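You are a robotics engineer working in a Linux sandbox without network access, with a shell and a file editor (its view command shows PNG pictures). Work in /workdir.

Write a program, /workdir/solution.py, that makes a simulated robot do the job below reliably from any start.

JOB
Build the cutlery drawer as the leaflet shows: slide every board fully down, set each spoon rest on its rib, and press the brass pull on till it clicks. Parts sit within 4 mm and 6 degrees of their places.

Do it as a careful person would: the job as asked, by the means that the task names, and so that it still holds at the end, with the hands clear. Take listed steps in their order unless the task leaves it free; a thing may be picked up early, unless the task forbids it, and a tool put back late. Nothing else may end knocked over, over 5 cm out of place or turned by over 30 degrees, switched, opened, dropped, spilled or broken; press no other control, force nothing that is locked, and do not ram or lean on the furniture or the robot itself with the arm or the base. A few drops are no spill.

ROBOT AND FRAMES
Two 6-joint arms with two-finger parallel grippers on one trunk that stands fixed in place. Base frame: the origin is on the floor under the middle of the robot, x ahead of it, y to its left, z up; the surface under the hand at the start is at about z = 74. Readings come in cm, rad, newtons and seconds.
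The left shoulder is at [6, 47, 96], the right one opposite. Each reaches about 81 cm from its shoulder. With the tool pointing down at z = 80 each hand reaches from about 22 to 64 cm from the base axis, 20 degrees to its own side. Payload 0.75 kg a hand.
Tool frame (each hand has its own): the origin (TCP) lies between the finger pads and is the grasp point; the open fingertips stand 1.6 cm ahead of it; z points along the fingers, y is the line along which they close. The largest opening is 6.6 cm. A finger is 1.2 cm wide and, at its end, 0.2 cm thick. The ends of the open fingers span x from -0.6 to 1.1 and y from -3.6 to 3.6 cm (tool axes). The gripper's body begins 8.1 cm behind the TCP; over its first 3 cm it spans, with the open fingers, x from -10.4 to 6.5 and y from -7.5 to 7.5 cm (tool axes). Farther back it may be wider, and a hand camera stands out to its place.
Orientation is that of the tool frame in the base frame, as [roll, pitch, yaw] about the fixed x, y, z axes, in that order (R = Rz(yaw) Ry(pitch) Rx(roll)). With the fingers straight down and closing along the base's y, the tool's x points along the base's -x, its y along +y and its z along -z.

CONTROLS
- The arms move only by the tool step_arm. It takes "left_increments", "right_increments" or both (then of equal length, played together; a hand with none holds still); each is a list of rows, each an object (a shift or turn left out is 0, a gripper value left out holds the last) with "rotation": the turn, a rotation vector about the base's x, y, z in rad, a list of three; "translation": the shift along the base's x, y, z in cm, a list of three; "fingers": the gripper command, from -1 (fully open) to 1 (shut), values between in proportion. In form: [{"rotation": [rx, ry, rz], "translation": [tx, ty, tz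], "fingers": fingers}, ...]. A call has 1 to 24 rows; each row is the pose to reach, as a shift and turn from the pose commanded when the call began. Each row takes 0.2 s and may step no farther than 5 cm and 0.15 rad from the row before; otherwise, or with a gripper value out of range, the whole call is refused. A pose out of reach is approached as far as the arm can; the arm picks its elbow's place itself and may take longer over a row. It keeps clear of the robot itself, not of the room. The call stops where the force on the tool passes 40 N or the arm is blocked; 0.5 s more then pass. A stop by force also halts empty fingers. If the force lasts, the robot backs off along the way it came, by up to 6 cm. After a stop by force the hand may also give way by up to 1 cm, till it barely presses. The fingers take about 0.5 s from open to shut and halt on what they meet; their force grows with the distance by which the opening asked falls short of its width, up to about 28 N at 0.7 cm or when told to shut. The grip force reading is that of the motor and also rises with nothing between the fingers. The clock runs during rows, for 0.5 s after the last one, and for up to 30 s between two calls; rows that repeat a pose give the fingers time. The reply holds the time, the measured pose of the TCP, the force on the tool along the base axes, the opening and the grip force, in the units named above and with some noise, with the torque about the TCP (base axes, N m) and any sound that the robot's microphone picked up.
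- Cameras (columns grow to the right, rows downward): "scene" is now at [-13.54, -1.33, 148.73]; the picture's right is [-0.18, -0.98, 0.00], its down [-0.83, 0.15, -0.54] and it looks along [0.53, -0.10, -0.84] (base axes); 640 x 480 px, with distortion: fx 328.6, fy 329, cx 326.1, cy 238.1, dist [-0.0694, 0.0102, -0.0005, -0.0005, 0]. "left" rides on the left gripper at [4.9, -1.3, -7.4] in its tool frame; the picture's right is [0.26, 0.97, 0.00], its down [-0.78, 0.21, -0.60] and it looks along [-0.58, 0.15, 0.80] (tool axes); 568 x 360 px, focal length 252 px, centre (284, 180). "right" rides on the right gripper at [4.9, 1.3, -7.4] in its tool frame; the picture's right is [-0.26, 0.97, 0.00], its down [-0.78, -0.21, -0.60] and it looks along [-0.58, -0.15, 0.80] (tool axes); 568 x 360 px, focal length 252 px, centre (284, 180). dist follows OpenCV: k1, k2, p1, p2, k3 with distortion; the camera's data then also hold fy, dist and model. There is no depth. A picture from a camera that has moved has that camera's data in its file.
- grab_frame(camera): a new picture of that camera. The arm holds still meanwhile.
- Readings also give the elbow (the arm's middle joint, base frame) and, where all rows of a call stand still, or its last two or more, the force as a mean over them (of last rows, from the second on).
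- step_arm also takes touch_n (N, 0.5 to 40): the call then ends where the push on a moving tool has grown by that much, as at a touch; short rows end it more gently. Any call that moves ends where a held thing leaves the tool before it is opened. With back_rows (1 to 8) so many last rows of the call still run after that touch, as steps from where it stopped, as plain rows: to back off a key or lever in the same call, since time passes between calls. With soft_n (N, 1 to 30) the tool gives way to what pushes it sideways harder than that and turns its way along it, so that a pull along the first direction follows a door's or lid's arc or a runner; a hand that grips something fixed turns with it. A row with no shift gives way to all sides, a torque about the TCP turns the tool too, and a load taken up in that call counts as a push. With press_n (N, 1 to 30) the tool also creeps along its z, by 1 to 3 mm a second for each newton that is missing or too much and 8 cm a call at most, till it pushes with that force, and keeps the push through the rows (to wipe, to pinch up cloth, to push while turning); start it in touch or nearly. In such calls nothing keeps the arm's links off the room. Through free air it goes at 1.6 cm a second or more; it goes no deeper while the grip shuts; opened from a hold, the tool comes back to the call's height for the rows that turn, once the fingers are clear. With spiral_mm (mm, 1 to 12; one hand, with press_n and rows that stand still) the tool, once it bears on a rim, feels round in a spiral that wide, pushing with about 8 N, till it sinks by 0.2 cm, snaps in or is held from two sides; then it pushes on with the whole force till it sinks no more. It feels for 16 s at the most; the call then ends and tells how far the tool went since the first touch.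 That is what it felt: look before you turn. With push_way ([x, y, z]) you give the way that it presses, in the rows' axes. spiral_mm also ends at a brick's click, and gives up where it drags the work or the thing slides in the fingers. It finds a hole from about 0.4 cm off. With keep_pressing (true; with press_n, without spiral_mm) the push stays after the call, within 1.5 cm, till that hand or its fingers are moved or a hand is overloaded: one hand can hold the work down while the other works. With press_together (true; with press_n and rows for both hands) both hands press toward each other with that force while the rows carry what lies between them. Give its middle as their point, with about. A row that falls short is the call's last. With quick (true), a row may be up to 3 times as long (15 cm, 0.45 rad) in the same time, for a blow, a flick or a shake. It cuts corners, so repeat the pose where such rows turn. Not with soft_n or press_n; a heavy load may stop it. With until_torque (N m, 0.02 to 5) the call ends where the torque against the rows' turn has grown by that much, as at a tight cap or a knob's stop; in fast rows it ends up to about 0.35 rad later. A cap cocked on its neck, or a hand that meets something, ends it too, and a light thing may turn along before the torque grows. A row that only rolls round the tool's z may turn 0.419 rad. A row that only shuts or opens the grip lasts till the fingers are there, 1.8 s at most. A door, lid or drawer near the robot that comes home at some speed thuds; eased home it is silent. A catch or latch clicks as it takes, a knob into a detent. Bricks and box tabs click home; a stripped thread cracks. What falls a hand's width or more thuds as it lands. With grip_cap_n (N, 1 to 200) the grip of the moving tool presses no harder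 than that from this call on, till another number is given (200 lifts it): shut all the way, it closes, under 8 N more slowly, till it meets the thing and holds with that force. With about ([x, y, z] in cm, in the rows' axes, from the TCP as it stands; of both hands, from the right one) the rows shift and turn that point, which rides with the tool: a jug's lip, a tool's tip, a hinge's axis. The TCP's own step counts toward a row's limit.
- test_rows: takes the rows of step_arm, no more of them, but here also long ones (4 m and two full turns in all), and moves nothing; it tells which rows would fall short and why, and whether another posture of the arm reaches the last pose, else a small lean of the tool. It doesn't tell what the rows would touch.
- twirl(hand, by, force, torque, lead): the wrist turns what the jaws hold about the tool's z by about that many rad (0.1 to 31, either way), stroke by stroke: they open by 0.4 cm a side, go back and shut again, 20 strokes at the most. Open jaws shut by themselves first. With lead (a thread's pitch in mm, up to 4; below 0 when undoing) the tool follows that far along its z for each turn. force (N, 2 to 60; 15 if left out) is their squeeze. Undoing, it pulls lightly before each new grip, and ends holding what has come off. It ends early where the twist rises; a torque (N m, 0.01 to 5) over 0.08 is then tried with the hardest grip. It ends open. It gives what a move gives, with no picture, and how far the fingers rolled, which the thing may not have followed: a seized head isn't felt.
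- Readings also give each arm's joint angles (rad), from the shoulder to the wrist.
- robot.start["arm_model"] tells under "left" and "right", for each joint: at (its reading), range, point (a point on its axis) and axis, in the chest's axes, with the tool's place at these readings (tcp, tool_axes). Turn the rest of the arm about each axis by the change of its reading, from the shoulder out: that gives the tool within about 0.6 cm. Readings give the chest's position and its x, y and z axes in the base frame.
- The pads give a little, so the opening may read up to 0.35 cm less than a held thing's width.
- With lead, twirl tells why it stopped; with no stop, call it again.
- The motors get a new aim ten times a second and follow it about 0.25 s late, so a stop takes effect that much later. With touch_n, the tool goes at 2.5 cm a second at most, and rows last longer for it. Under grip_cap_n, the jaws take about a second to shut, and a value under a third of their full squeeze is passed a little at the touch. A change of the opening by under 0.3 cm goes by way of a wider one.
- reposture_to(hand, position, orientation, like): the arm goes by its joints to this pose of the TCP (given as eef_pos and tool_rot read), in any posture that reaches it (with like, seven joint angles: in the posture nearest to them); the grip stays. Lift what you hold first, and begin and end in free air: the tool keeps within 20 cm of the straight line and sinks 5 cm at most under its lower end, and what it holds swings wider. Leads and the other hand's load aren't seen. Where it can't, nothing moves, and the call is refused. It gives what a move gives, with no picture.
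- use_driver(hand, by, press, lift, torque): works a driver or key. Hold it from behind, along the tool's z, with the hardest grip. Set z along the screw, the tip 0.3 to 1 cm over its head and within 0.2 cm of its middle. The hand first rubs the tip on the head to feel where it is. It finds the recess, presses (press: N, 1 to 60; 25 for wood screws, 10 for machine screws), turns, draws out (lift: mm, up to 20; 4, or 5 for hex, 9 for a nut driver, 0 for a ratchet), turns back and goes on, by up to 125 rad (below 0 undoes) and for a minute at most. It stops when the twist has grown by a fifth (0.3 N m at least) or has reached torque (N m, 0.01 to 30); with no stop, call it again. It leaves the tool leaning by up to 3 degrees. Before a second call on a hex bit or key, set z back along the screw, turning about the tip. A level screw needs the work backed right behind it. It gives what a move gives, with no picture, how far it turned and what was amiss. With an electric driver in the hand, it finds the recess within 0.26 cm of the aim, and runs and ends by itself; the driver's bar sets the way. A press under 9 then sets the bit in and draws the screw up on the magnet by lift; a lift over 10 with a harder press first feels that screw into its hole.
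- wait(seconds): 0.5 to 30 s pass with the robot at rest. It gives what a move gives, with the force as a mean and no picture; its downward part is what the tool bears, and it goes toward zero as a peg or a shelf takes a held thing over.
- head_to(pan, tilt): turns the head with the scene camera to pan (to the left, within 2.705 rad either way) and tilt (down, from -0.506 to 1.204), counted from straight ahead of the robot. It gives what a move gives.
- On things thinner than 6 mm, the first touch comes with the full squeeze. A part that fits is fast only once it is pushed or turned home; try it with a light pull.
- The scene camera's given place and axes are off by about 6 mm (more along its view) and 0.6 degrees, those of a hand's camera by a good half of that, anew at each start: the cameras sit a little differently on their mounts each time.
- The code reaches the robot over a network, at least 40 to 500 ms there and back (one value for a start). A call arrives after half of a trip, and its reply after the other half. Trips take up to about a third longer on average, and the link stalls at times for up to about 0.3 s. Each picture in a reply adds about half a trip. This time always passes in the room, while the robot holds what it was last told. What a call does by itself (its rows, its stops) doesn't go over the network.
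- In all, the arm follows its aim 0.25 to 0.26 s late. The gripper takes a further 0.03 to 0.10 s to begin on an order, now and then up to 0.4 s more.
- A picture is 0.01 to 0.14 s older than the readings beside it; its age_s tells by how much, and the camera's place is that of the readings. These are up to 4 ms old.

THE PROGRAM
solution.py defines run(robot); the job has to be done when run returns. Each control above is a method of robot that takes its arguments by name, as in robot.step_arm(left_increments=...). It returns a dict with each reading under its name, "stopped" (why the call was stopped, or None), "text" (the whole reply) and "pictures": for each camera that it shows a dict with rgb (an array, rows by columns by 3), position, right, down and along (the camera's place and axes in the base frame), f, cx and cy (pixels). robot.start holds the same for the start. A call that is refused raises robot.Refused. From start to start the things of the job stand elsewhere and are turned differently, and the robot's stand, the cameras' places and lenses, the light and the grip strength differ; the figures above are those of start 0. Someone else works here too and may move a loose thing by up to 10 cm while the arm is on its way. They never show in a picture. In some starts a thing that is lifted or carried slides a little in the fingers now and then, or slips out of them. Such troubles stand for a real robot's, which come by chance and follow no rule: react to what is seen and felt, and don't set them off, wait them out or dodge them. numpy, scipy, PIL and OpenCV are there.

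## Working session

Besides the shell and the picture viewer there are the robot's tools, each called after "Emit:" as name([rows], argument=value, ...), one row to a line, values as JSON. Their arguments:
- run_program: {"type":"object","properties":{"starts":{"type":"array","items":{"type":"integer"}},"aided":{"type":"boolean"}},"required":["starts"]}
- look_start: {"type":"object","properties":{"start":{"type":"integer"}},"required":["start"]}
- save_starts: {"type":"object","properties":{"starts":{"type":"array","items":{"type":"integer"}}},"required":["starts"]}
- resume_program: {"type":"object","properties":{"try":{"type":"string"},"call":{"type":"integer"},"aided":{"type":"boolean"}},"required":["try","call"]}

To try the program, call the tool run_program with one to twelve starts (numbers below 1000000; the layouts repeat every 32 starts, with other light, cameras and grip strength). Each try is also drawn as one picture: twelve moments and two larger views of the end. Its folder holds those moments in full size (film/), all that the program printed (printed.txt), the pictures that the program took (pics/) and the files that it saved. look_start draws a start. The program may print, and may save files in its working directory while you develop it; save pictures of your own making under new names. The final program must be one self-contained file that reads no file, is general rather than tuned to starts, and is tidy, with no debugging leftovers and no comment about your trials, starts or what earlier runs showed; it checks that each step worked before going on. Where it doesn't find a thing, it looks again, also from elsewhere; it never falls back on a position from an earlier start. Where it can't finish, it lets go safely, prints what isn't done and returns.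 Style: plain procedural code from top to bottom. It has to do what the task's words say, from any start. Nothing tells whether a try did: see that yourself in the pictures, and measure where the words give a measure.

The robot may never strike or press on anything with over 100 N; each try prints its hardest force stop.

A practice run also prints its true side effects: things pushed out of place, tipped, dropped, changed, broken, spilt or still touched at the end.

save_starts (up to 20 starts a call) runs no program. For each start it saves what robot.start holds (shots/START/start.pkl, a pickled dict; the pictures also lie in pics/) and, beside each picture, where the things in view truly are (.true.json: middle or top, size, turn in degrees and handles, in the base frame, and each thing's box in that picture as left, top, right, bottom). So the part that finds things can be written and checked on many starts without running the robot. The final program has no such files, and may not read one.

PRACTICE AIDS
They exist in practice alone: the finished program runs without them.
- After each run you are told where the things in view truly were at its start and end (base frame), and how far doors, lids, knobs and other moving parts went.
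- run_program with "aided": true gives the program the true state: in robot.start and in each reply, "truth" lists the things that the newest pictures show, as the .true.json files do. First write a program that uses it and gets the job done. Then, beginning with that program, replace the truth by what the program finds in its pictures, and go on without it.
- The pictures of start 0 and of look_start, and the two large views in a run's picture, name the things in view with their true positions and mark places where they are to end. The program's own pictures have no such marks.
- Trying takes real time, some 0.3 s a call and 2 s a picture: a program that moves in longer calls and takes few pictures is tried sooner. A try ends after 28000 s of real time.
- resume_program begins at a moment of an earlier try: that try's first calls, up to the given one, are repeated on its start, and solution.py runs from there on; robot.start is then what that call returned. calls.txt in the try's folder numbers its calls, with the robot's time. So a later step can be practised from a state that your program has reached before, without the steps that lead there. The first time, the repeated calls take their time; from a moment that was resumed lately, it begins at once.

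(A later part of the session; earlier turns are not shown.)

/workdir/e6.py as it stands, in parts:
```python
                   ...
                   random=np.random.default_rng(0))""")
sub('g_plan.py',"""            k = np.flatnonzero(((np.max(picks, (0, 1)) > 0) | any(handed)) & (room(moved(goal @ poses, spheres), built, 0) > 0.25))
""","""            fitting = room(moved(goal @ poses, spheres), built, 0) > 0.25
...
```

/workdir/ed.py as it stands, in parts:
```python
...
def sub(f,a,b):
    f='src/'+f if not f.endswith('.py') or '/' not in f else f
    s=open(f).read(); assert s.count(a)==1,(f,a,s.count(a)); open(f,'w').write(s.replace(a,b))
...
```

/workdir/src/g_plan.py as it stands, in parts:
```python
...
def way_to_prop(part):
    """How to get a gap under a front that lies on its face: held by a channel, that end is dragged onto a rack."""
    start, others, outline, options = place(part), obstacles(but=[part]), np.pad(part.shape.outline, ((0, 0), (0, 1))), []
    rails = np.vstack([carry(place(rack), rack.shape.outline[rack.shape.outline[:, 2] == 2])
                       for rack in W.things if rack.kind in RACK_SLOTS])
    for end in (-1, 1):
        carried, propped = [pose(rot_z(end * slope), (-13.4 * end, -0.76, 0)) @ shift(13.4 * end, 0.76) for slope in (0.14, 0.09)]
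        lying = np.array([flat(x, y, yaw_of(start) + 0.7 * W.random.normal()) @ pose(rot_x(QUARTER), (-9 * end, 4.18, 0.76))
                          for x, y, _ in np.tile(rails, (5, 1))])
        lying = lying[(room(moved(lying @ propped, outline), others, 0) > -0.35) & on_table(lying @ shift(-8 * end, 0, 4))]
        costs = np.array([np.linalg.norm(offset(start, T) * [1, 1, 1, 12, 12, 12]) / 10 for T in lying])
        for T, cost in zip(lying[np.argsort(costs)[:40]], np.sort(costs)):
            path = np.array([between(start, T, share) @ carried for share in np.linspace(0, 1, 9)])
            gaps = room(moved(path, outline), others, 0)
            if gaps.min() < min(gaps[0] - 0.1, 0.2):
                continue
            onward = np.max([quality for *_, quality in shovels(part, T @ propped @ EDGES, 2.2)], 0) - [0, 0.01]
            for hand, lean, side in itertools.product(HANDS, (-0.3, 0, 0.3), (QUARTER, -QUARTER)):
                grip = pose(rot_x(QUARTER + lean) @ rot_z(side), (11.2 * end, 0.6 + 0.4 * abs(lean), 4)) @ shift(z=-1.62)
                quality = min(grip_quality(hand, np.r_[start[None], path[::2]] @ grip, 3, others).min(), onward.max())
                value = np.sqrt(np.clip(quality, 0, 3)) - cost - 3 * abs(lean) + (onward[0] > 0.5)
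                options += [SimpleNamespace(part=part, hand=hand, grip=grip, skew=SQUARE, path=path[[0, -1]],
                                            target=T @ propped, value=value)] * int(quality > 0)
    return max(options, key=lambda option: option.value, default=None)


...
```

```bash
cd /workdir; python - <<'E'
from ed import *
sub('g_plan.py',"EDGES, 2.2)], 0) - [0, 0.01]","EDGES, 2.2)], 0)")
E
./mk.sh exp_fall.py; awk 'length>130{print FILENAME": "FNR": "length}' src/[a-y]_*.py; cat fl.sh; cat src/dev.py | head -130; cat exp.py
```

```text
#!/bin/sh
# front recovery log
for d in "$@"; do echo "== $d"; sed -n '/GOT front 0/,$p' runs/$d/log.txt | grep -E "GOT|PART|DROP|shut|taken|GAVE|CRASH|STOP|make_room.*False|hunt|CHECKPOINT k" | sed 's/  */ /g; s/ front//; s/PART stock //; s/\[ /[/g; s/ \]/]/g; s/CHECKPOINT //; s/ real.*//; s/ True True true/ ok/; s/(\|)//g; s/ cpu.*//' | awk '{ if ($2 ~ /^k[0-9]/) printf " %s@%s", $2,$4; else if ($2=="shut") printf "\n   shut %s %s %s %s sk%s",$3,$5,$6,$7,$9; else if ($2=="taken") printf " taken %s",$3; else if ($2=="GOT") printf "\nGOT %s",$3; else if ($2=="DROP") printf " DROP %s",$3; else { $1=""; printf "\n %s",$0 } }'; echo; done


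# ================================================================== DEV
import pickle, time, json, os, sys, traceback
np.set_printoptions(precision=2,suppress=True,linewidth=170)
def overlay(view,wanted=None,scale=2,gap=3):
    view.T=place(W.camera[view.name]); im=cv2.resize(np.clip(view.image[:,:,::-1],0,255).astype(np.uint8),None,fx=scale,fy=scale,interpolation=cv2.INTER_CUBIC)
    S=edge_samples(view,bodies(),wanted or (W.things+([W.hand[view.name]] if view.name in HANDS else [])),gap)
    if len(S.uv):
        ok=attraction(*edge_profiles(view,S,3),1.3)[0][:,6]>0.25
        for (u,v),o in zip(S.uv,ok): cv2.circle(im,(int(round(((u+.5)*scale-.5)*16)),int(round(((v+.5)*scale-.5)*16))),9,(0,255,0) if o else (0,0,255),-1,cv2.LINE_AA,4)
    return im
NAMES={'drawer shell':'shell','grooved end board':'end board','long divider':'long divider','cross divider':'cross divider','spoon rest':'spoon rest','drawer front':'front','edge pull':'pull','drawer leaflet':'leaflet'}
def truth_pose(t):
    k=NAMES[t['name']]; yaw=np.radians(t['yaw']); sh=SHAPES[k]; c=t['centre']
    if k in('end board','cross divider','spoon rest','front','pull'): yaw+=np.pi/2
    if k=='leaflet': return pose(rot_z(yaw)@LEAFLET_LEAN[:3,:3],c)@shift(z=-14.85)
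    return pose(rot_z(yaw),c)@shift(*-sh.middle)
def layout_truth(s):
    th={}
    for c in ['scene','left','right']:
        for t in json.load(open(f'/workdir/shots/{s%32}/pics/000_{c}.true.json'))['things']: th[(t['name'],tuple(t['centre']))]=t
    return [t for t in th.values() if t['name'] in NAMES]
def add_thing(kind,parent,T,sigma):
    t=new_thing(kind); put(t,parent,T,sigma,upright=True); W.things.append(t); return t
def things_from_truth(s):
    T=layout_truth(s); x=[t for t in T if t['name']=='long divider'][0]['centre'][0]
    for t in T: add_thing(NAMES[t['name']],None,truth_pose(t),spread((.3,.3,.03),(.3,.3,1.5)))
    for k,p in (('left rack',(x,28.5)),('right rack',(x+3,-34.2))): add_thing(k,None,flat(*p,0),spread((.3,.3,.03),(.1,.1,1)))
    W.shell=[t for t in W.things if t.kind=='shell'][0]; W.table_edge=x-20
def now(): return W.reply['time_s']
def P(*a): print(f'[{now():.0f}]',*a,file=open('log.txt','a') if getattr(W,'robot',None) and hasattr(W,'calls') else sys.stdout)
def mm(x): return '['+' '.join(f'{v:.1f}' for v in np.r_[x[:3]*10,np.degrees(x[3:])])+']'
def dump():
    d={k:v for k,v in vars(W).items() if k not in('robot','reply')}; d['reply']={k:v for k,v in W.reply.items() if k not in('pictures',)}; return d
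def save(tag):
    pickle.dump(dump(),open(f'ck_{tag}.pkl','wb')); P('CHECKPOINT',tag,'call',W.calls)
def load(f,robot=None):
    vars(W).clear(); vars(W).update(pickle.load(open(f,'rb'))); W.robot=robot and counted(robot)
    W.things=[t for t in W.things if t.kind!='stand']; W.missing=[t for t in W.missing if t.kind!='stand']
    for t in W.things: t.shape=SHAPES[t.kind]
    vars(W).setdefault('failed',{h:[] for h in HANDS}); vars(W).setdefault('mismatches',dict(left=0,right=0,scene=0))
    for l in W.lens.values(): vars(l).setdefault('tone',(.2,.33))
    for t in W.frames:
        if t.kind: vars(t).setdefault('guess',None); vars(t).setdefault('lead',0)
def counted(robot):
    def wrap_(name):
        def f(**k):
            r=getattr(robot,name)(**k); W.calls+=1
            if 'truth' in r and r['truth']: W.truth=r['truth']['things'] if isinstance(r['truth'],dict) else r['truth']
            if name=='grab_frame': W.rgb=r['pictures'][k['camera']]['rgb']
            if name=='step_arm' and (r['stopped'] or 'out of reach' in r['text']): P('STOP',r['stopped'],[l for l in r['text'].split('\n') if 'reach' in l])
            if 'heard' in r['text']: P('SOUND',[l for l in r['text'].split('\n') if 'heard' in l],r.get('heard'))
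            return r
        return f
    return SimpleNamespace(start=robot.start,Refused=robot.Refused,**{n:wrap_(n) for n in('step_arm','grab_frame','head_to','wait','test_rows','reposture_to')})
SHORT={'shell':'S','end board':'E','long divider':'L','cross divider':'C','spoon rest':'r','front':'F','pull':'P'}
_match=match
def match(view,wanted):
    if hasattr(W,'calls'):
        d=dump(); d['things_wanted']=wanted; d['camera_name']=view.name
        for t in W.things: t.shape=None
        pickle.dump(d,open(f'look{W.calls:04d}.pkl','wb'))
        for t in W.things: t.shape=SHAPES[t.kind]
    lost=_match(view,wanted)
    if hasattr(W,'calls'):
        P(f'  look#{W.calls}',view.name,' '.join(f'{SHORT.get(t.kind,t.kind)}{t.share*100:.0f}' for t in wanted if t.share is not None),'' if lost else 'REJECT')
    return lost
def relook(f):
    load(f); return make_view(W.camera_name,W.rgb),W.things_wanted
def true_of(thing):
    c=carry(place(thing),thing.shape.middle); L=[t for t in getattr(W,'truth',[]) if NAMES.get(t['name'])==thing.kind]
    return min(L,key=lambda t:np.linalg.norm(c-t['centre'])) if L else None
def true_err(thing):
    t=true_of(thing)
    return 'no truth' if t is None else f"err {(carry(place(thing),thing.shape.middle)-t['centre'])*10} yaw {np.degrees(wrap(yaw_of(place(thing))-yaw_of(truth_pose(t)))):.1f} tilt {t['tilt']}"
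def traced(name):
    f=globals()[name]
    def g(*a,**k):
        t=time.process_time(); r=f(*a,**k); P(name,*[x if isinstance(x,str) else getattr(x,'kind','') for x in a],'->',r if isinstance(r,(bool,np.bool_,int,np.integer,str)) or r is None else type(r).__name__,f'cpu {time.process_time()-t:.1f}'); return r
    globals()[name]=g
def start_number(): return int(os.getcwd().split('start')[-1].split('_')[0])
def dev_begin(robot):
    begin(robot); W.calls=0; W.robot=counted(robot)
def state(tag,way):
    part=way.part; h=part.shape.high[0]; e=(carry(inv(seat_pose(way))@place(part),[(-h,0,0),(h,0,0)])-[(-h,0,0),(h,0,0)])*10
    o=offset(inv(way.grip),place_in(part,W.hand[way.hand]))
    P(tag,f'x {misfit(way)[0]*10:.1f} y {e[0,1]:.1f} {e[1,1]:.1f} z {e[0,2]:.1f} {e[1,2]:.1f} roll {np.degrees(misfit(way)[3]):.1f} inhand {np.degrees(o[4]):.1f} sh {part.share or 0:.2f}',W.reply[way.hand+'_force'])
_gauge=gauge
def gauge(way,*a,**k):
    _gauge(way,*a,**k); state(' '+sys._getframe(1).f_code.co_name+'<'+sys._getframe(2).f_code.co_name[:9],way)
def true_in_shell(thing):
    t,s=true_of(thing),true_of(W.shell)
    return 'no truth' if t is None or s is None else f"true in shell {carry(inv(truth_pose(s)),t['centre'])} tilt {t['tilt']} est {carry(place_in(thing,W.shell),thing.shape.middle)}"
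for n in ('pick','slide_shell','better_shell_path','bring','enter','put_in','leave','set_down','inspect','hunt','find_again','calibrate_arm','press','way_aside','poke','make_room','make_sure','empty','regrip','hand_over','meeting','clear_the_way','set_aside'): traced(n)
def layout_err(thing,s):
    L=[truth_pose(t) for t in layout_truth(s) if NAMES[t['name']]==thing.kind]; T=place(thing)
    if not L: return '-'
    U=min(L,key=lambda U:np.linalg.norm((U-T)[:2,3])); a=np.degrees(wrap(yaw_of(T)-yaw_of(U)))
    if thing.kind=='spoon rest': a=(a+90)%180-90
    return '%.0f,%.0f,%.0f,%.0f°'%(*(T-U)[:3,3]*10,a)
_find=find
def find(thing,view,*a,**k):
    if hasattr(W,'calls') and view.name!='scene': pickle.dump((dump(),view.name,thing,a,k),open(f'find{W.calls:04d}.pkl','wb'))
    r=_find(thing,view,*a,**k); P('  find',view.name,thing.kind,f'{thing.share:.2f}/{thing.lead:.2f}',r,place(thing)[:2,3].round(0),layout_err(thing,getattr(W,'layout',None) or start_number()) if r else ''); return r
_fit_afresh=fit_afresh
def fit_afresh(view,wanted,e):
    if hasattr(W,'calls') and W.calls: pickle.dump((dump(),view.name,wanted),open(f'fresh{W.calls:04d}.pkl','wb'))
    r=_fit_afresh(view,wanted,e); P('  afresh',view.name,r,(W.arm[view.name].T*1000).round(0),W.q[view.name][3].round(1)); return r

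def doubt(frame, reference):
    """Standard deviations of the frame's pose as seen from the reference, in its own axes."""
    J = twist_in(frame, reference)
    return np.sqrt(np.diag(J @ W.cov @ J.T))


def report():
    s=start_number()
    P(' '.join(t.kind[:2]+' '+layout_err(t,s) for t in W.things if t.kind in ('shell','front','pull','spoon rest')))
    P('missing',[t.kind for t in W.missing],'edge',W.table_edge,'offs',[(W.arm[h].T*1000).round(0) for h in HANDS])
_survey,_fit_part,_sits,_begin,_slide,_run=survey,fit_part,sits,begin,slide_shell,run
def begin(robot):
    _begin(robot); W.calls=0; W.robot=counted(robot); W.t0=time.time()
def survey():
    ok=_survey(); report(); save('s'); return ok
def fit_part(way):
    P('WAY',way.part.kind,way.hand,way.seat,way.grip[:3,2:].T.ravel(),f'{way.value:.1f}','real',int(time.time()-W.t0)); W.way=way
    ok=_fit_part(way); save(str(sum(t.seat is not None for t in W.things))+('' if ok else f'f{W.setbacks}')); return ok
def sits(way):
    ok=_sits(way); P('SITS',ok,mm(misfit(way)),f'{way.part.share or 0:.2f}',true_in_shell(way.part) if hasattr(W,'truth') else ''); return ok
def slide_shell(path):
    ok=_slide(path); P('SHELL',place(W.shell)[:2,3].round(0),round(np.degrees(yaw_of(place(W.shell)))),'goal',path[-1][:2,3].round(0),round(np.degrees(yaw_of(path[-1])))); return ok
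def run(robot):
    try: _run(robot)
    except Exception: P('CRASH',traceback.format_exc()); save('crash')
    P('END',[(k,s) for k,s,_ in open_jobs()])
```

Emit:
run_program(starts=[320,324,325,327,329,330,333,338,346,349], aided=true)

```text
start 320: the program ran to its end; ended at 1260 s after 537 calls; force stops 0; side effects: cutlery front is still touched; picture: runs/042_start320/film.png
truly, at the start (base frame, cm): drawer shell middle [37.2, -4.5, 77.5], turned 90.0 degrees; grooved end board middle [39.5, 36.5, 77.6], turned -90.0 degrees; grooved end board middle [39.5, 32.5, 77.6], turned -90.0 degrees; long divider middle [39.5, 28.5, 77.0], turned 0.0 degrees; long divider middle [39.5, 24.7, 77.0], turned 0.0 degrees; long divider middle [39.5, 20.9, 77.0], turned 0.0 degrees; cross divider middle [42.5, -30.0, 77.0], turned -90.0 degrees; cross divider middle [42.5, -33.8, 77.0], turned -90.0 degrees; spoon rest middle [51.9, -57.3, 75.3], turned -171.0 degrees; spoon rest middle [67.3, -43.2, 75.3], turned 27.0 degrees; spoon rest middle [62.1, -29.1, 75.3], turned 55.0 degrees; spoon rest middle [27.3, -26.3, 75.3], turned 30.0 degrees; drawer front middle [42.5, -38.5, 78.8], turned -90.0 degrees; edge pull middle [31.3, -48.7, 74.8], turned -25.0 degrees; drawer leaflet middle [72.4, 0.9, 87.3], turned -79.0 degrees
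truly, at the end (base frame, cm): drawer shell middle [43.5, -10.1, 77.5], turned 152.0 degrees; grooved end board middle [39.5, 36.5, 77.6], turned -90.0 degrees; grooved end board middle [39.5, 32.5, 77.6], turned -90.0 degrees; long divider middle [39.5, 28.5, 77.0], turned 0.0 degrees; long divider middle [39.5, 24.7, 77.0], turned 0.0 degrees; long divider middle [39.5, 20.9, 77.0], turned 0.0 degrees; cross divider middle [40.2, -8.2, 77.3], turned 152.0 degrees; cross divider middle [35.3, -5.7, 77.3], turned 152.0 degrees; spoon rest middle [48.0, -21.6, 76.2], turned -28.0 degrees; spoon rest middle [55.7, -7.3, 76.2], turned 152.0 degrees; spoon rest middle [53.1, -12.0, 76.2], turned 152.0 degrees; spoon rest middle [50.6, -16.9, 76.2], turned 152.0 degrees; drawer front middle [56.4, -50.5, 82.6], turned -31.0 degrees; edge pull middle [31.3, -48.7, 74.8], turned -25.0 degrees

start 324: the program ran to its end; ended at 1566 s after 674 calls; force stops 0; side effects: cutlery front is still touched; picture: runs/042_start324/film.png
truly, at the start (base frame, cm): drawer shell middle [44.8, -2.1, 77.5], turned -94.0 degrees; grooved end board middle [39.5, 36.5, 77.6], turned -90.0 degrees; grooved end board middle [39.5, 32.5, 77.6], turned -90.0 degrees; long divider middle [39.5, 28.5, 77.0], turned 0.0 degrees; long divider middle [39.5, 24.7, 77.0], turned 0.0 degrees; long divider middle [39.5, 20.9, 77.0], turned 0.0 degrees; cross divider middle [42.5, -30.0, 77.0], turned -90.0 degrees; cross divider middle [42.5, -33.8, 77.0], turned -90.0 degrees; spoon rest middle [35.3, -45.5, 75.3], turned -64.0 degrees; spoon rest middle [64.6, -36.9, 75.3], turned 83.0 degrees; spoon rest middle [34.8, -58.6, 75.3], turned 130.0 degrees; spoon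 rest middle [52.8, -49.6, 75.3], turned -45.0 degrees; drawer front middle [42.5, -38.5, 78.8], turned -90.0 degrees; edge pull middle [24.2, -21.4, 74.8], turned -129.0 degrees; drawer leaflet middle [73.8, -3.6, 87.3], turned -99.0 degrees
truly, at the end (base frame, cm): drawer shell middle [44.5, -4.0, 77.5], turned 163.0 degrees; grooved end board middle [39.5, 36.5, 77.6], turned -90.0 degrees; grooved end board middle [39.5, 32.5, 77.6], turned -90.0 degrees; long divider middle [39.5, 28.5, 77.0], turned 0.0 degrees; long divider middle [39.5, 24.7, 77.0], turned 0.0 degrees; long divider middle [39.5, 20.9, 77.0], turned 0.0 degrees; cross divider middle [40.8, -3.0, 77.3], turned 163.0 degrees; cross divider middle [35.5, -1.4, 77.3], turned 163.0 degrees; spoon rest middle [51.2, -14.5, 76.2], turned 163.0 degrees; spoon rest middle [52.7, -9.5, 76.2], turned -17.0 degrees; spoon rest middle [54.2, -4.3, 76.2], turned 163.0 degrees; spoon rest middle [55.8, 0.9, 76.2], turned -17.0 degrees; drawer front middle [39.9, -55.9, 83.0], turned 106.0 degrees; edge pull middle [24.2, -21.4, 74.8], turned -129.0 degrees

start 325: the program ran to its end; ended at 1558 s after 607 calls; force stops 0; side effects: cutlery front is still touched; picture: runs/042_start325/film.png
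truly, at the start (base frame, cm): drawer shell middle [47.0, -2.7, 77.5], turned -88.0 degrees; grooved end board middle [39.5, 36.5, 77.6], turned -90.0 degrees; grooved end board middle [39.5, 32.5, 77.6], turned -90.0 degrees; long divider middle [39.5, 28.5, 77.0], turned 0.0 degrees; long divider middle [39.5, 24.7, 77.0], turned 0.0 degrees; long divider middle [39.5, 20.9, 77.0], turned 0.0 degrees; cross divider middle [42.5, -30.0, 77.0], turned -90.0 degrees; cross divider middle [42.5, -33.8, 77.0], turned -90.0 degrees; spoon rest middle [28.8, -42.3, 75.3], turned 178.0 degrees; spoon rest middle [40.8, -45.5, 75.3], turned -9.0 degrees; spoon rest middle [47.0, -59.2, 75.3], turned -96.0 degrees; spoon rest middle [47.0, -43.7, 75.3], turned 28.0 degrees; drawer front middle [56.5, -43.1, 78.2], turned -179.0 degrees; edge pull middle [24.5, -16.2, 74.8], turned 169.0 degrees; drawer leaflet middle [73.8, -9.4, 87.3], turned -94.0 degrees
truly, at the end (base frame, cm): drawer shell middle [40.1, -4.0, 77.5], turned -28.0 degrees; grooved end board middle [39.5, 36.5, 77.6], turned -90.0 degrees; grooved end board middle [39.5, 32.5, 77.6], turned -90.0 degrees; long divider middle [39.5, 28.5, 77.0], turned 0.0 degrees; long divider middle [39.5, 24.7, 77.0], turned 0.0 degrees; long divider middle [39.5, 20.9, 77.0], turned 0.0 degrees; cross divider middle [48.2, -8.5, 77.3], turned -29.0 degrees; cross divider middle [43.4, -5.8, 77.3], turned -28.0 degrees; spoon rest middle [28.0, -6.6, 76.2], turned 152.0 degrees; spoon rest middle [33.2, 3.1, 76.2], turned -28.0 degrees; spoon rest middle [35.8, 7.8, 76.2], turned -28.0 degrees; spoon rest middle [30.7, -1.6, 76.2], turned -28.0 degrees; drawer front middle [55.4, -48.2, 82.9], turned 153.0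 degrees; edge pull middle [34.9, -52.4, 74.7], turned -74.0 degrees; drawer leaflet middle [73.8, -9.4, 87.3], turned -94.0 degrees

start 327: the program ran to its end; ended at 1453 s after 628 calls; force stops 0; side effects: none; picture: runs/042_start327/film.png
truly, at the start (base frame, cm): drawer shell middle [34.8, -0.8, 77.5], turned -100.0 degrees; grooved end board middle [39.5, 36.5, 77.6], turned -90.0 degrees; grooved end board middle [39.5, 32.5, 77.6], turned -90.0 degrees; long divider middle [39.5, 28.5, 77.0], turned 0.0 degrees; long divider middle [39.5, 24.7, 77.0], turned 0.0 degrees; long divider middle [39.5, 20.9, 77.0], turned 0.0 degrees; cross divider middle [42.5, -30.0, 77.0], turned -90.0 degrees; cross divider middle [42.5, -33.8, 77.0], turned -90.0 degrees; spoon rest middle [35.1, -56.5, 75.3], turned -173.0 degrees; spoon rest middle [55.3, -47.6, 75.3], turned -76.0 degrees; spoon rest middle [29.9, -49.9, 75.3], turned -121.0 degrees; spoon rest middle [48.2, -47.6, 75.3], turned 18.0 degrees; drawer front middle [42.5, -38.5, 78.8], turned -90.0 degrees; edge pull middle [29.2, -24.7, 74.8], turned -26.0 degrees; drawer leaflet middle [76.0, -2.7, 87.3], turned -88.0 degrees
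truly, at the end (base frame, cm): drawer shell middle [44.6, -9.3, 77.5], turned 152.0 degrees; grooved end board middle [39.5, 36.5, 77.6], turned -90.0 degrees; grooved end board middle [39.5, 32.5, 77.6], turned -90.0 degrees; long divider middle [39.5, 28.5, 77.0], turned 0.0 degrees; long divider middle [39.5, 24.7, 77.0], turned 0.0 degrees; long divider middle [39.5, 20.9, 77.0], turned 0.0 degrees; cross divider middle [41.2, -7.5, 77.3], turned 152.0 degrees; cross divider middle [36.4, -4.8, 77.3], turned 152.0 degrees; spoon rest middle [49.0, -20.8, 76.2], turned -28.0 degrees; spoon rest middle [54.2, -11.3, 76.2], turned -29.0 degrees; spoon rest middle [56.8, -6.5, 76.2], turned 152.0 degrees; spoon rest middle [51.5, -16.1, 76.2], turned 152.0 degrees; drawer front middle [57.3, -47.1, 78.2], turned -31.0 degrees; edge pull middle [29.2, -24.7, 74.8], turned -26.0 degrees

start 329: the program ran to its end; ended at 1127 s after 491 calls; force stops 0; side effects: cutlery front is still touched; picture: runs/042_start329/film.png
truly, at the start (base frame, cm): drawer shell middle [42.6, -2.9, 77.5], turned -115.0 degrees; grooved end board middle [39.5, 36.5, 77.6], turned -90.0 degrees; grooved end board middle [39.5, 32.5, 77.6], turned -90.0 degrees; long divider middle [39.5, 28.5, 77.0], turned 0.0 degrees; long divider middle [39.5, 24.7, 77.0], turned 0.0 degrees; long divider middle [39.5, 20.9, 77.0], turned 0.0 degrees; cross divider middle [42.5, -30.0, 77.0], turned -90.0 degrees; cross divider middle [42.5, -33.8, 77.0], turned -90.0 degrees; spoon rest middle [33.0, -55.6, 75.3], turned 45.0 degrees; spoon rest middle [36.1, -46.3, 75.3], turned -84.0 degrees; spoon rest middle [51.0, -43.2, 75.3], turned 70.0 degrees; spoon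 rest middle [49.1, -55.3, 75.3], turned 57.0 degrees; drawer front middle [42.5, -38.5, 78.8], turned -90.0 degrees; edge pull middle [28.9, -44.3, 74.8], turned 49.0 degrees; drawer leaflet middle [76.0, 1.0, 87.3], turned -95.0 degrees
truly, at the end (base frame, cm): drawer shell middle [41.8, -7.9, 77.5], turned -25.0 degrees; grooved end board middle [39.5, 36.5, 77.6], turned -90.0 degrees; grooved end board middle [39.5, 32.5, 77.6], turned -90.0 degrees; long divider middle [39.5, 28.5, 77.0], turned 0.0 degrees; long divider middle [39.5, 24.7, 77.0], turned 0.0 degrees; long divider middle [39.5, 20.9, 77.0], turned 0.0 degrees; cross divider middle [45.3, -9.5, 77.3], turned -25.0 degrees; cross divider middle [50.3, -11.8, 77.3], turned -25.0 degrees; spoon rest middle [29.9, -11.1, 76.2], turned -25.0 degrees; spoon rest middle [34.4, -1.5, 76.2], turned -25.0 degrees; spoon rest middle [36.7, 3.4, 76.2], turned 155.0 degrees; spoon rest middle [32.2, -6.4, 76.2], turned -25.0 degrees; drawer front middle [54.8, -51.1, 78.0], turned 120.0 degrees; edge pull middle [28.8, -44.4, 74.8], turned 49.0 degrees

start 330: the program ran to its end; ended at 1803 s after 749 calls; force stops 3, the hardest at 40 N; side effects: cutlery front is still touched; picture: runs/042_start330/film.png
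truly, at the start (base frame, cm): drawer shell middle [50.8, -0.3, 77.5], turned -88.0 degrees; grooved end board middle [39.5, 36.5, 77.6], turned -90.0 degrees; grooved end board middle [39.5, 32.5, 77.6], turned -90.0 degrees; long divider middle [39.5, 28.5, 77.0], turned 0.0 degrees; long divider middle [39.5, 24.7, 77.0], turned 0.0 degrees; long divider middle [39.5, 20.9, 77.0], turned 0.0 degrees; cross divider middle [42.5, -30.0, 77.0], turned -90.0 degrees; cross divider middle [42.5, -33.8, 77.0], turned -90.0 degrees; spoon rest middle [28.3, -49.5, 75.3], turned -146.0 degrees; spoon rest middle [35.5, -49.7, 75.3], turned 121.0 degrees; spoon rest middle [66.1, -40.0, 75.3], turned 110.0 degrees; spoon rest middle [43.9, -47.8, 75.3], turned 62.0 degrees; drawer front middle [42.5, -38.5, 78.8], turned -90.0 degrees; edge pull middle [25.5, -33.0, 75.8], turned -90.0 degrees; drawer leaflet middle [76.5, -5.1, 87.3], turned -95.0 degrees
truly, at the end (base frame, cm): drawer shell middle [35.8, -6.4, 77.5], turned -84.0 degrees; grooved end board middle [39.5, 36.5, 77.6], turned -90.0 degrees; grooved end board middle [39.5, 32.5, 77.6], turned -90.0 degrees; long divider middle [39.5, 28.5, 77.0], turned 0.0 degrees; long divider middle [39.5, 24.7, 77.0], turned 0.0 degrees; long divider middle [39.5, 20.9, 77.0], turned 0.0 degrees; cross divider middle [36.8, -15.7, 77.3], turned -84.0 degrees; cross divider middle [36.3, -10.2, 77.3], turned -84.0 degrees; spoon rest middle [26.8, 2.0, 76.2], turned 96.0 degrees; spoon rest middle [32.2, 2.7, 76.2], turned -84.0 degrees; spoon rest middle [43.1, 3.8, 76.2], turned 95.0 degrees; spoon rest middle [37.5, 3.2, 76.2], turned -84.0 degrees; drawer front middle [53.1, -48.6, 82.6], turned 153.0 degrees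; edge pull middle [36.2, -52.0, 74.8], turned -15.0 degrees

start 333: the program ran to its end; ended at 1179 s after 505 calls; force stops 0; side effects: none; picture: runs/042_start333/film.png
truly, at the start (base frame, cm): drawer shell middle [44.0, -3.1, 77.5], turned -94.0 degrees; grooved end board middle [39.5, 36.5, 77.6], turned -90.0 degrees; grooved end board middle [39.5, 32.5, 77.6], turned -90.0 degrees; long divider middle [39.5, 28.5, 77.0], turned 0.0 degrees; long divider middle [39.5, 24.7, 77.0], turned 0.0 degrees; long divider middle [39.5, 20.9, 77.0], turned 0.0 degrees; cross divider middle [42.5, -30.0, 77.0], turned -90.0 degrees; cross divider middle [42.5, -33.8, 77.0], turned -90.0 degrees; spoon rest middle [24.2, -49.1, 75.3], turned -110.0 degrees; spoon rest middle [51.5, -47.7, 75.3], turned -92.0 degrees; spoon rest middle [38.8, -46.5, 75.3], turned -168.0 degrees; spoon rest middle [32.8, -43.6, 75.3], turned -170.0 degrees; drawer front middle [42.5, -38.5, 78.8], turned -90.0 degrees; edge pull middle [37.4, -56.9, 74.8], turned 149.0 degrees; drawer leaflet middle [74.2, -10.7, 87.3], turned -82.0 degrees
truly, at the end (base frame, cm): drawer shell middle [35.0, -6.4, 77.5], turned -86.0 degrees; grooved end board middle [39.5, 36.5, 77.6], turned -90.0 degrees; grooved end board middle [39.5, 32.5, 77.6], turned -90.0 degrees; long divider middle [39.5, 28.5, 77.0], turned 0.0 degrees; long divider middle [39.5, 24.7, 77.0], turned 0.0 degrees; long divider middle [39.5, 20.9, 77.0], turned 0.0 degrees; cross divider middle [35.3, -10.1, 77.3], turned -86.0 degrees; cross divider middle [35.7, -15.6, 77.3], turned -86.0 degrees; spoon rest middle [37.0, 3.2, 76.2], turned 94.0 degrees; spoon rest middle [26.2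, 2.4, 76.2], turned 95.0 degrees; spoon rest middle [31.6, 2.8, 76.2], turned 94.0 degrees; spoon rest middle [42.5, 3.7, 76.2], turned 94.0 degrees; drawer front middle [53.6, -44.8, 75.1], turned 132.0 degrees; edge pull middle [32.5, -55.8, 74.8], turned -105.0 degrees

start 338: the program ran to its end; ended at 1326 s after 583 calls; force stops 0; side effects: none; picture: runs/042_start338/film.png
truly, at the start (base frame, cm): drawer shell middle [40.3, -3.5, 77.5], turned -95.0 degrees; grooved end board middle [39.5, 36.5, 77.6], turned -90.0 degrees; grooved end board middle [39.5, 32.5, 77.6], turned -90.0 degrees; long divider middle [39.5, 28.5, 77.0], turned 0.0 degrees; long divider middle [39.5, 24.7, 77.0], turned 0.0 degrees; long divider middle [39.5, 20.9, 77.0], turned 0.0 degrees; cross divider middle [42.5, -30.0, 77.0], turned -90.0 degrees; cross divider middle [42.5, -33.8, 77.0], turned -90.0 degrees; spoon rest middle [35.4, -49.1, 75.3], turned 175.0 degrees; spoon rest middle [63.2, -36.5, 75.3], turned -59.0 degrees; spoon rest middle [61.4, -25.5, 75.3], turned 102.0 degrees; spoon rest middle [42.9, -51.0, 75.3], turned 160.0 degrees; drawer front middle [42.5, -38.5, 78.8], turned -90.0 degrees; edge pull middle [26.2, -28.0, 75.0], turned 174.0 degrees
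truly, at the end (base frame, cm): drawer shell middle [40.5, -10.4, 77.5], turned -20.0 degrees; grooved end board middle [39.5, 36.5, 77.6], turned -90.0 degrees; grooved end board middle [39.5, 32.5, 77.6], turned -90.0 degrees; long divider middle [39.5, 28.5, 77.0], turned 0.0 degrees; long divider middle [39.5, 24.7, 77.0], turned 0.0 degrees; long divider middle [39.5, 20.9, 77.0], turned 0.0 degrees; cross divider middle [44.1, -11.8, 77.3], turned -20.0 degrees; cross divider middle [49.3, -13.6, 77.3], turned -20.0 degrees; spoon rest middle [29.0, -14.6, 76.2], turned 160.0 degrees; spoon rest middle [34.6, 0.5, 76.2], turned 160.0 degrees; spoon rest middle [32.7, -4.5, 76.2], turned 160.0 degrees; spoon rest middle [30.9, -9.6, 76.2], turned -20.0 degrees; drawer front middle [56.4, -40.3, 75.1], turned 163.0 degrees; edge pull middle [38.3, -51.9, 74.7], turned 106.0 degrees

start 346: the program ran to its end; ended at 1430 s after 613 calls; force stops 0; side effects: cutlery front is still touched; picture: runs/042_start346/film.png
truly, at the start (base frame, cm): drawer shell middle [42.2, 7.0, 77.5], turned 180.0 degrees; grooved end board middle [39.5, 36.5, 77.6], turned -90.0 degrees; grooved end board middle [39.5, 32.5, 77.6], turned -90.0 degrees; long divider middle [39.5, 28.5, 77.0], turned 0.0 degrees; long divider middle [39.5, 24.7, 77.0], turned 0.0 degrees; long divider middle [39.5, 20.9, 77.0], turned 0.0 degrees; cross divider middle [42.5, -30.0, 77.0], turned -90.0 degrees; cross divider middle [42.5, -33.8, 77.0], turned -90.0 degrees; spoon rest middle [26.5, -11.6, 75.3], turned 13.0 degrees; spoon rest middle [37.4, -11.4, 75.3], turned 143.0 degrees; spoon rest middle [28.4, -24.4, 75.3], turned -119.0 degrees; spoon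 rest middle [66.6, -45.2, 75.3], turned -71.0 degrees; drawer front middle [60.0, -27.7, 78.2], turned -175.0 degrees; edge pull middle [25.0, -42.4, 74.8], turned -95.0 degrees
truly, at the end (base frame, cm): drawer shell middle [34.6, -6.0, 77.5], turned -87.0 degrees; grooved end board middle [39.5, 36.5, 77.6], turned -90.0 degrees; grooved end board middle [39.5, 32.5, 77.6], turned -90.0 degrees; long divider middle [39.5, 28.5, 77.0], turned 0.0 degrees; long divider middle [39.5, 24.7, 77.0], turned 0.0 degrees; long divider middle [39.5, 20.9, 77.0], turned 0.0 degrees; cross divider middle [35.0, -15.3, 77.3], turned -87.0 degrees; cross divider middle [34.7, -9.8, 77.3], turned -87.0 degrees; spoon rest middle [31.9, 3.3, 76.2], turned 93.0 degrees; spoon rest middle [25.9, 3.0, 76.2], turned 94.0 degrees; spoon rest middle [36.9, 3.6, 76.2], turned -87.0 degrees; spoon rest middle [42.4, 3.9, 76.2], turned -87.0 degrees; drawer front middle [54.0, -54.5, 82.9], turned -117.0 degrees; edge pull middle [25.0, -42.4, 74.8], turned -95.0 degrees

start 349: the program ran to its end; ended at 1677 s after 703 calls; force stops 0; side effects: cutlery front is still touched; picture: runs/042_start349/film.png
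truly, at the start (base frame, cm): drawer shell middle [40.8, -7.0, 77.5], turned 113.0 degrees; grooved end board middle [39.5, 36.5, 77.6], turned -90.0 degrees; grooved end board middle [39.5, 32.5, 77.6], turned -90.0 degrees; long divider middle [39.5, 28.5, 77.0], turned 0.0 degrees; long divider middle [39.5, 24.7, 77.0], turned 0.0 degrees; long divider middle [39.5, 20.9, 77.0], turned 0.0 degrees; cross divider middle [42.5, -30.0, 77.0], turned -90.0 degrees; cross divider middle [42.5, -33.8, 77.0], turned -90.0 degrees; spoon rest middle [63.2, -25.3, 75.3], turned 175.0 degrees; spoon rest middle [58.3, -33.3, 75.3], turned -126.0 degrees; spoon rest middle [51.6, -53.6, 75.3], turned 32.0 degrees; spoon rest middle [34.1, -56.0, 75.3], turned 146.0 degrees; drawer front middle [42.5, -38.5, 78.8], turned -90.0 degrees; edge pull middle [25.5, -33.0, 75.8], turned -90.0 degrees
truly, at the end (base frame, cm): drawer shell middle [44.6, -4.6, 77.5], turned -173.0 degrees; grooved end board middle [39.5, 36.5, 77.6], turned -90.0 degrees; grooved end board middle [39.5, 32.5, 77.6], turned -90.0 degrees; long divider middle [39.5, 28.5, 77.0], turned 0.0 degrees; long divider middle [39.5, 24.7, 77.0], turned 0.0 degrees; long divider middle [39.5, 20.9, 77.0], turned 0.0 degrees; cross divider middle [40.9, -5.1, 77.3], turned -174.0 degrees; cross divider middle [35.4, -5.6, 77.3], turned -174.0 degrees; spoon rest middle [53.1, 4.6, 76.2], turned -173.0 degrees; spoon rest middle [54.9, -11.7, 76.2], turned -174.0 degrees; spoon rest middle [54.3, -6.0, 76.2], turned -173.0 degrees; spoon rest middle [53.7, -0.8, 76.2], turned -174.0 degrees; drawer front middle [51.6, -52.8, 82.5], turned -37.0 degrees; edge pull middle [25.5, -33.0, 75.8], turned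 -90.0 degrees
```

```bash
cd /workdir; ./fl.sh 042_start320 042_start324 042_start325 042_start327 042_start329 042_start330 042_start333 042_start338 042_start346 042_start349
```

```text
== 042_start320

GOT 0
  STOP None ['right hand out of reach, approached as far as the arm can: row 4 row 4: joint 6 at its end 1 is at the shoulder; short by 0.8 cm and 0.052 rad'] DROP 1
  est [41.3 -38.7 78.7] up [-0. 0. 1.] top -89 ok [42.0, -38.5, 78.8], 0 k1@398
   shut 1.46 [0. 0. 7.2] sk0 taken True
GOT 1 DROP 2
  hunt -> True
  est [40.3 -34.8 80.2] up [-0. -0. 1.] top -1 ok [40.8, -34.4, 80.2], 0 k2@423
   shut 1.49 [0. 0. 7.2] sk0 taken True
GOT 2 DROP 0
  est [42. -30.4 76.5] up [-0. -1. 0.01] top 70 ok [42.6, -30.1, 76.4], 90 k3@449
   shut 1.54 [3. 0. 0.6] sk24 taken True
  est [56.6 -56. 75.1] up [-0. -1. 0.01] top -91 ok [57.2, -55.6, 75.1], 90 k4@478
   shut 1.66 [3. 0. 8.9] sk32
  STOP stopped in row 9 right hand: the held thing left the tool; the commanded pose is now the measured one [] taken False
  make_room -> False
  est [56.2 -56.2 75.] up [-0. -1. -0.01] top -90 ok [57.0, -55.8, 75.1], 90 k5@499
   shut 1.65 [3. 0. 8.9] sk32 taken True
  est [55.9 -51. 78.2] up [-0. 0. 1.] top 42 ok [56.6, -50.7, 78.2], 0 k6@526
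   shut 1.47 [0. 0. 7.8] sk0 taken True
GOT 3
== 042_start324

GOT 0
  STOP None ['right hand out of reach, approached as far as the arm can: row 5 row 5: joint 6 at its end 1 is at the shoulder; short by 1.0 cm and 0.052 rad'] DROP 1
  est [42.6 -45.1 76.1] up [-0.01 0.97 -0.25] top -88 ok [43.1, -45.2, 76.0], 104 k1@528
  make_room -> False
  est [42.7 -47. 75.] up [0. 1. -0.] top -88 ok [43.2, -47.4, 75.1], 90 k2@547
  est [40.5 -44.9 76.2] up [0.08 1. 0.01] top -64 ok [40.9, -45.0, 76.3], 90 k3@571
   shut 1.54 [0. 0. 7.8] sk24 taken True
  est [40.3 -49.9 78.2] up [0. -0.01 1.] top 116 ok [40.6, -50.1, 78.2], 0 k4@592
   shut 1.44 [0. 0. 7.2] sk0 taken True
GOT 1 DROP 2
  est [40.5 -47.4 78.2] up [-0.01 -0.01 1.] top 69 ok [40.8, -47.6, 78.2], 0 k5@614
   shut 1.47 [0. 0. 7.2] sk0 taken True
GOT 2
  STOP None ['right hand out of reach, approached as far as the arm can: row 5 row 5: joint 6 at its end 1 is at the shoulder; short by 0.7 cm and 0.052 rad'] DROP 0
  est [40. -45.7 75.9] up [0.01 -0.94 0.33] top 107 ok [40.7, -45.9, 75.7], 72 k6@641
   shut 1.7 [3. 0. 7.9] sk14 taken True
  est [39.9 -55.7 78.2] up [-0. 0. 1.] top 107 ok [40.3, -55.9, 78.2], 0 k7@665
   shut 1.47 [0. 0. 7.2] sk0 taken True
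GOT 3
== 042_start325

GOT 0 DROP 1
  est [53.2 -43.9 76.2] up [-0.02 0.98 0.18] top -175 ok [53.2, -43.7, 76.3], 77 k1@447
   shut 1.83 [0. 0. 7.9] sk24 taken True
  est [50.1 -49.6 78.2] up [-0. -0. 1.] top -70 ok [50.2, -49.5, 78.2], 0 k2@470
   shut 1.49 [0. 0. 7.1] sk0 taken True
GOT 1 DROP 2
  est [51.5 -47.4 78.2] up [0. 0.01 1.] top 121 ok [51.4, -47.0, 78.2], 0 k3@493
   shut 1.46 [0. 0. 7.1] sk0 taken True
GOT 2 DROP 0
  est [55.4 -49.8 74.7] up [0.01 -1. 0.06] top -33 ok [55.5, -49.5, 75.1], 90 k4@517
  est [55.5 -49.9 74.9] up [0.01 -1. 0.05] top -33 ok [55.5, -49.5, 75.1], 90 k5@541
   shut 1.68 [3. 0. -0.5] sk32 taken True
  est [57. -55.9 75.1] up [-0. -1. 0.01] top -94 ok [57.1, -55.6, 75.1], 90 k6@572
   shut 1.49 [3. 0. 7.8] sk24 taken True
  est [55.6 -48.6 78.2] up [-0. -0. 1.] top -36 ok [55.7, -48.3, 78.2], 0 k7@598
   shut 1.46 [-3. 0. 7.2] sk0 taken True
GOT 3
== 042_start327

GOT 0
  STOP None ['right hand out of reach, approached as far as the arm can: row 3 row 3: joint 6 at its end 1 is at the shoulder; short by 0.7 cm and 0.07 rad'] DROP 1
  est [42.2 -35.6 76.5] up [0. -1. -0.] top 84 ok [42.2, -35.8, 76.4], 90 k1@418
   shut 1.45 [3. 0. 0.6] sk16 taken True
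  est [44.7 -53. 75.1] up [0. -1. -0.01] top 87 ok [44.4, -53.1, 75.1], 90 k2@452
   shut 1.61 [0. 0. 8.9] sk32 taken True
  est [57.6 -47.2 78.4] up [-0. -0. 1.] top 137 ok [57.3, -47.1, 78.2], 0 k3@485
  est [57.5 -47.1 78.2] up [0. -0. 1.] top 180 ok [57.3, -47.1, 78.2], 0 k4@520
  est [57.4 -47.1 78.2] up [0. 0. 1.] top -108 ok [57.3, -47.1, 78.2], 0 k5@541
  est [57.6 -47.1 78.3] up [0. -0. 1.] top -161 ok [57.3, -47.1, 78.2], 0 k6@560
  est [57.5 -47.2 78.3] up [0. -0. 1.] top -161 ok [57.3, -47.1, 78.2], 0 k7@575
  est [57.4 -47.1 78.2] up [0. -0. 1.] top -157 ok [57.3, -47.1, 78.2], 0 k8@611
  est [57.5 -47.2 78.3] up [-0. -0. 1.] top 117 ok [57.3, -47.1, 78.2], 0 k9@628
  GAVE UP
== 042_start329

GOT 0 DROP 1
  est [42.4 -43.4 76.8] up [0. 1. -0.04] top -88 ok [42.7, -42.9, 76.9], 93 k1@430
   shut 1.58 [3. 0. 7.8] sk24 taken True
  est [57.1 -54.9 78.2] up [-0. -0. 1.] top -127 ok [57.6, -54.3, 78.2], 0 k2@454
   shut 1.46 [0. 0. 7.1] sk0 taken True
GOT 1 DROP 2
  est [56.9 -51.3 78.2] up [-0.01 0. 1.] top -156 ok [57.2, -50.7, 78.2], 0 k3@476
   shut 1.44 [0. 0. 7.1] sk0 taken True
GOT 2
  STOP None ['right hand out of reach, approached as far as the arm can: row 8 row 8: joint 2 at its end 1 is at the shoulder; short by 1.0 cm and 0.052 rad']
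  STOP None ['right hand out of reach, approached as far as the arm can: row 1 row 1: joint 2 at its end 1 is at the shoulder; short by 0.8 cm and 0.052 rad'] DROP 0
GOT 3
== 042_start330

GOT 0 DROP 1
  est [41.1 -44. 76.] up [0. 0.96 -0.29] top -93 ok [41.6, -43.9, 76.2], 107 k1@434
   shut 1.45 [3. 0. 0.6] sk16 taken True
  est [50.8 -55.9 74.9] up [-0. -1. -0.01] top -75 ok [51.3, -55.8, 75.1], 90 k2@462
   shut 1.65 [3. 0. 8.9] sk32 taken True
  est [50.6 -49.7 78.2] up [-0. 0. 1.] top 16 ok [51.0, -49.7, 78.2], 0 k3@489
  est [50.5 -49.6 78.2] up [-0.01 -0. 1.] top 71 ok [51.0, -49.7, 78.2], 0 k4@503
  est [50.6 -49.7 78.2] up [0. 0. 1.] top -68 ok [51.0, -49.7, 78.2], 0 k5@516
  est [50.5 -49.7 78.2] up [0.01 0. 1.] top -115 ok [51.0, -49.7, 78.2], 0 k6@529
   shut 1.46 [0. 0. 6.9] sk0 taken True
GOT 1 DROP 2
  est [53.8 -53.2 75.1] up [-0. 1. 0.] top -46 ok [54.4, -53.1, 75.1], 90 k7@550
  est [45.6 -49.8 76.2] up [0.08 1. 0.] top -15 ok [46.1, -49.8, 76.2], 90 k8@572
  make_room -> False
  est [45.6 -49.7 76.] up [0.1 1. 0.01] top -14 ok [46.1, -49.8, 76.2], 90 k9@585
  STOP stopped in row 5 right hand: the force on the tool passed its limit at 40 N the readings are from after the stop; the commanded pose is now the measured one ['right hand out of reach, approached as far as the arm can: row 4 row 4: joint 2, 5 at its end 1 is at the shoulder; short by 1.8 cm and 0.087 rad']
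  STOP stopped in row 5 right hand: the force on the tool passed its limit at 40 N the readings are from after the stop; the commanded pose is now the measured one ['right hand out of reach, approached as far as the arm can: row 5 row 5: joint 2, 5 at its end 1 is at the shoulder; short by 1.0 cm and 0.07 rad']
  STOP stopped in row 4 right hand: the force on the tool passed its limit at 40 N the readings are from after the stop; the commanded pose is now the measured one ['right hand out of reach, approached as far as the arm can: row 4 row 4: joint 2, 5 at its end 1 is at the shoulder; short by 1.3 cm and 0.07 rad']
   shut 1.85 [3. 0. 7.8] sk38 taken True
  est [53.1 -52.9 78.2] up [-0. -0. 1.] top -77 ok [53.5, -53.0, 78.2], 0 k10@609
   shut 1.43 [-3. 0. 7.2] sk0 taken True
GOT 2 DROP 0
  est [55.6 -58.5 75.] up [-0.01 -1. 0.01] top -61 ok [56.1, -58.3, 75.1], 90 k11@629
  est [55.8 -58.4 75.] up [-0.01 -1. 0.02] top -61 ok [56.1, -58.3, 75.1], 90 k12@649
  est [55.8 -58.4 75.] up [-0.01 -1. 0.02] top -60 ok [56.1, -58.3, 75.1], 90 k13@670
   shut 1.49 [0. 0. -0.5] sk24 taken True
  est [57.3 -52.5 74.4] up [-0.01 -0.99 -0.13] top -88 ok [57.8, -52.8, 75.1], 90 k14@698
  make_room -> False
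  est [57.3 -53.4 75.3] up [-0. -1. 0.] top -86 ok [57.8, -53.3, 75.1], 90 k15@716
   shut 1.82 [3. 0. 8.9] sk38 taken True
  est [52.9 -48.5 78.2] up [-0. -0. 1.] top -29 ok [53.4, -48.5, 78.2], 0 k16@741
   shut 1.47 [0. 0. 7.1] sk0 taken True
GOT 3
== 042_start333

GOT 0 DROP 1
  est [43.5 -44.7 75.9] up [0.01 0.93 -0.36] top -78 ok [43.4, -44.6, 76.3], 109 k1@364
   shut 1.51 [0. 0. 0.6] sk16 taken True
  est [55.9 -54.3 74.8] up [-0. -1. -0.01] top 72 ok [56.0, -53.8, 75.1], 90 k2@392
   shut 1.63 [-3. 0. 8.9] sk32 taken True
  est [57.5 -51.7 78.2] up [-0. -0. 1.] top 117 ok [57.4, -51.4, 78.2], 0 k3@415
   shut 1.49 [0. 0. 7.2] sk0 taken True
GOT 1 DROP 2
  est [56.9 -48.9 78.1] up [-0. 0.01 1.] top -25 ok [56.7, -48.5, 78.2], 0 k4@434
   shut 1.44 [0. 0. 7.2] sk0 taken True
GOT 2 DROP 0
  est [53.5 -45.1 74.9] up [-0. -1. 0.01] top 132 ok [53.6, -44.8, 75.1], 90 k5@458
  est [53.7 -45.1 74.9] up [0. -1. -0.] top 132 ok [53.6, -44.8, 75.1], 90 k6@482
  est [53.7 -45.1 75.] up [0.01 -1. -0.01] top 132 ok [53.6, -44.8, 75.1], 90 k7@502
  make_room -> False
  est [53.7 -45.1 75.] up [0.01 -1. -0.01] top 132 ok [53.6, -44.8, 75.1], 90 k8@503
  make_room -> False
  est [53.7 -45.1 75.] up [0.01 -1. -0.01] top 132 ok [53.6, -44.8, 75.1], 90 k9@504
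  make_room -> False
  est [53.8 -45.1 75.] up [0.01 -1. -0.01] top 132 ok [53.6, -44.8, 75.1], 90 k10@505
  GAVE UP
== 042_start338

GOT 0 DROP 1
  est [42.6 -42.7 76.3] up [-0.01 0.95 -0.32] top -91 ok [42.7, -42.7, 76.4], 110 k1@433
   shut 1.5 [0. 0. 0.6] sk16 taken True
  est [38.5 -54.8 74.9] up [0.01 -1. -0.01] top 100 ok [38.6, -54.7, 75.1], 90 k2@467
   shut 1.63 [3. 0. 8.9] sk32 taken True
  est [57.8 -56.1 78.2] up [-0. 0. 1.] top 23 ok [57.9, -55.8, 78.2], 0 k3@492
   shut 1.47 [-3. 0. 7.2] sk0 taken True
GOT 1 DROP 2
  est [61. -41.9 78.1] up [-0. 0. 1.] top 77 ok [61.0, -41.7, 78.2], 0 k4@513
   shut 1.48 [0. 0. 7.1] sk0 taken True
GOT 2 DROP 0
  est [56.4 -40.4 75.] up [0. -1. -0.01] top 162 ok [56.4, -40.3, 75.1], 90 k5@539
  make_room -> False
  est [56.4 -40.5 75.] up [0. -1. -0.02] top 162 ok [56.4, -40.3, 75.1], 90 k6@560
  est [56.4 -40.5 75.] up [0.01 -1. -0.01] top 163 ok [56.4, -40.3, 75.1], 90 k7@580
  make_room -> False
  est [56.4 -40.5 75.] up [0.01 -1. -0.01] top 162 ok [56.4, -40.3, 75.1], 90 k8@581
  make_room -> False
  est [56.4 -40.5 75.] up [0.01 -1. -0.01] top 162 ok [56.4, -40.3, 75.1], 90 k9@582
  make_room -> False
  est [56.4 -40.5 75.] up [0.01 -1. -0.01] top 162 ok [56.4, -40.3, 75.1], 90 k10@583
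  GAVE UP
== 042_start346

GOT 0 DROP 1
  est [55.5 -28.6 75.3] up [0.01 1. -0.01] top -163 ok [55.4, -28.7, 75.1], 90 k1@446
  est [54.5 -28.9 76.2] up [0.04 0.99 0.16] top 157 ok [54.7, -28.8, 76.4], 82 k2@471
  est [52. -24.8 76.5] up [0.13 0.99 -0.03] top 157 ok [52.2, -24.8, 76.6], 90 k3@496
   shut 1.46 [3. 0. 7.8] sk24 taken True
  est [57.2 -53.6 78.2] up [0. -0. 1.] top -157 ok [57.2, -53.8, 78.2], 0 k4@521
   shut 1.45 [0. 0. 7.2] sk0 taken True
GOT 1 DROP 2
  est [56.2 -52.1 78.4] up [-0. -0. 1.] top 86 ok [56.3, -52.1, 78.2], 0 k5@542
   shut 1.48 [0. 0. 7.2] sk0 taken True
GOT 2 DROP 0
  est [51.8 -51.9 75.8] up [0. -0.98 0.2] top 169 ok [51.7, -52.0, 75.6], 77 k6@564
   shut 1.74 [3. 0. 7.9] sk24 taken True
  est [53.8 -54.5 78.5] up [0. -0. 1.] top 65 ok [54.0, -54.5, 78.2], 0 k7@601
   shut 1.46 [0. 0. 7.2] sk0 taken True
GOT 3
== 042_start349

GOT 0 DROP 1
  est [43.2 -42.4 76.4] up [0. 0.94 -0.35] top -90 ok [42.6, -42.7, 76.4], 110 k1@568
   shut 1.51 [-3. 0. 0.6] sk16 taken True
  est [46.7 -57.2 75.] up [-0. -1. 0.01] top -62 ok [46.2, -57.4, 75.1], 90 k2@595
   shut 1.66 [3. 0. 8.9] sk32 taken True
  est [40. -55.9 78.2] up [0. -0.01 1.] top -114 ok [39.6, -56.2, 78.2], 0 k3@621
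   shut 1.43 [-3. 0. 7.2] sk0 taken True
GOT 1 DROP 2
  est [40. -56. 78.3] up [0. 0. 1.] top 18 ok [39.4, -56.3, 78.2], 0 k4@644
   shut 1.44 [0. 0. 7.2] sk0 taken True
GOT 2 DROP 0
  est [37.8 -60. 74.9] up [0. -1. -0.02] top -117 ok [37.2, -60.3, 75.1], 90 k5@671
   shut 1.65 [3. 0. 8.9] sk32 taken True
  est [52.4 -52.7 78.2] up [0. 0.01 1.] top -38 ok [51.9, -52.9, 78.2], 0 k6@694
   shut 1.45 [0. 0. 7.2] sk0 taken True
GOT 3
```

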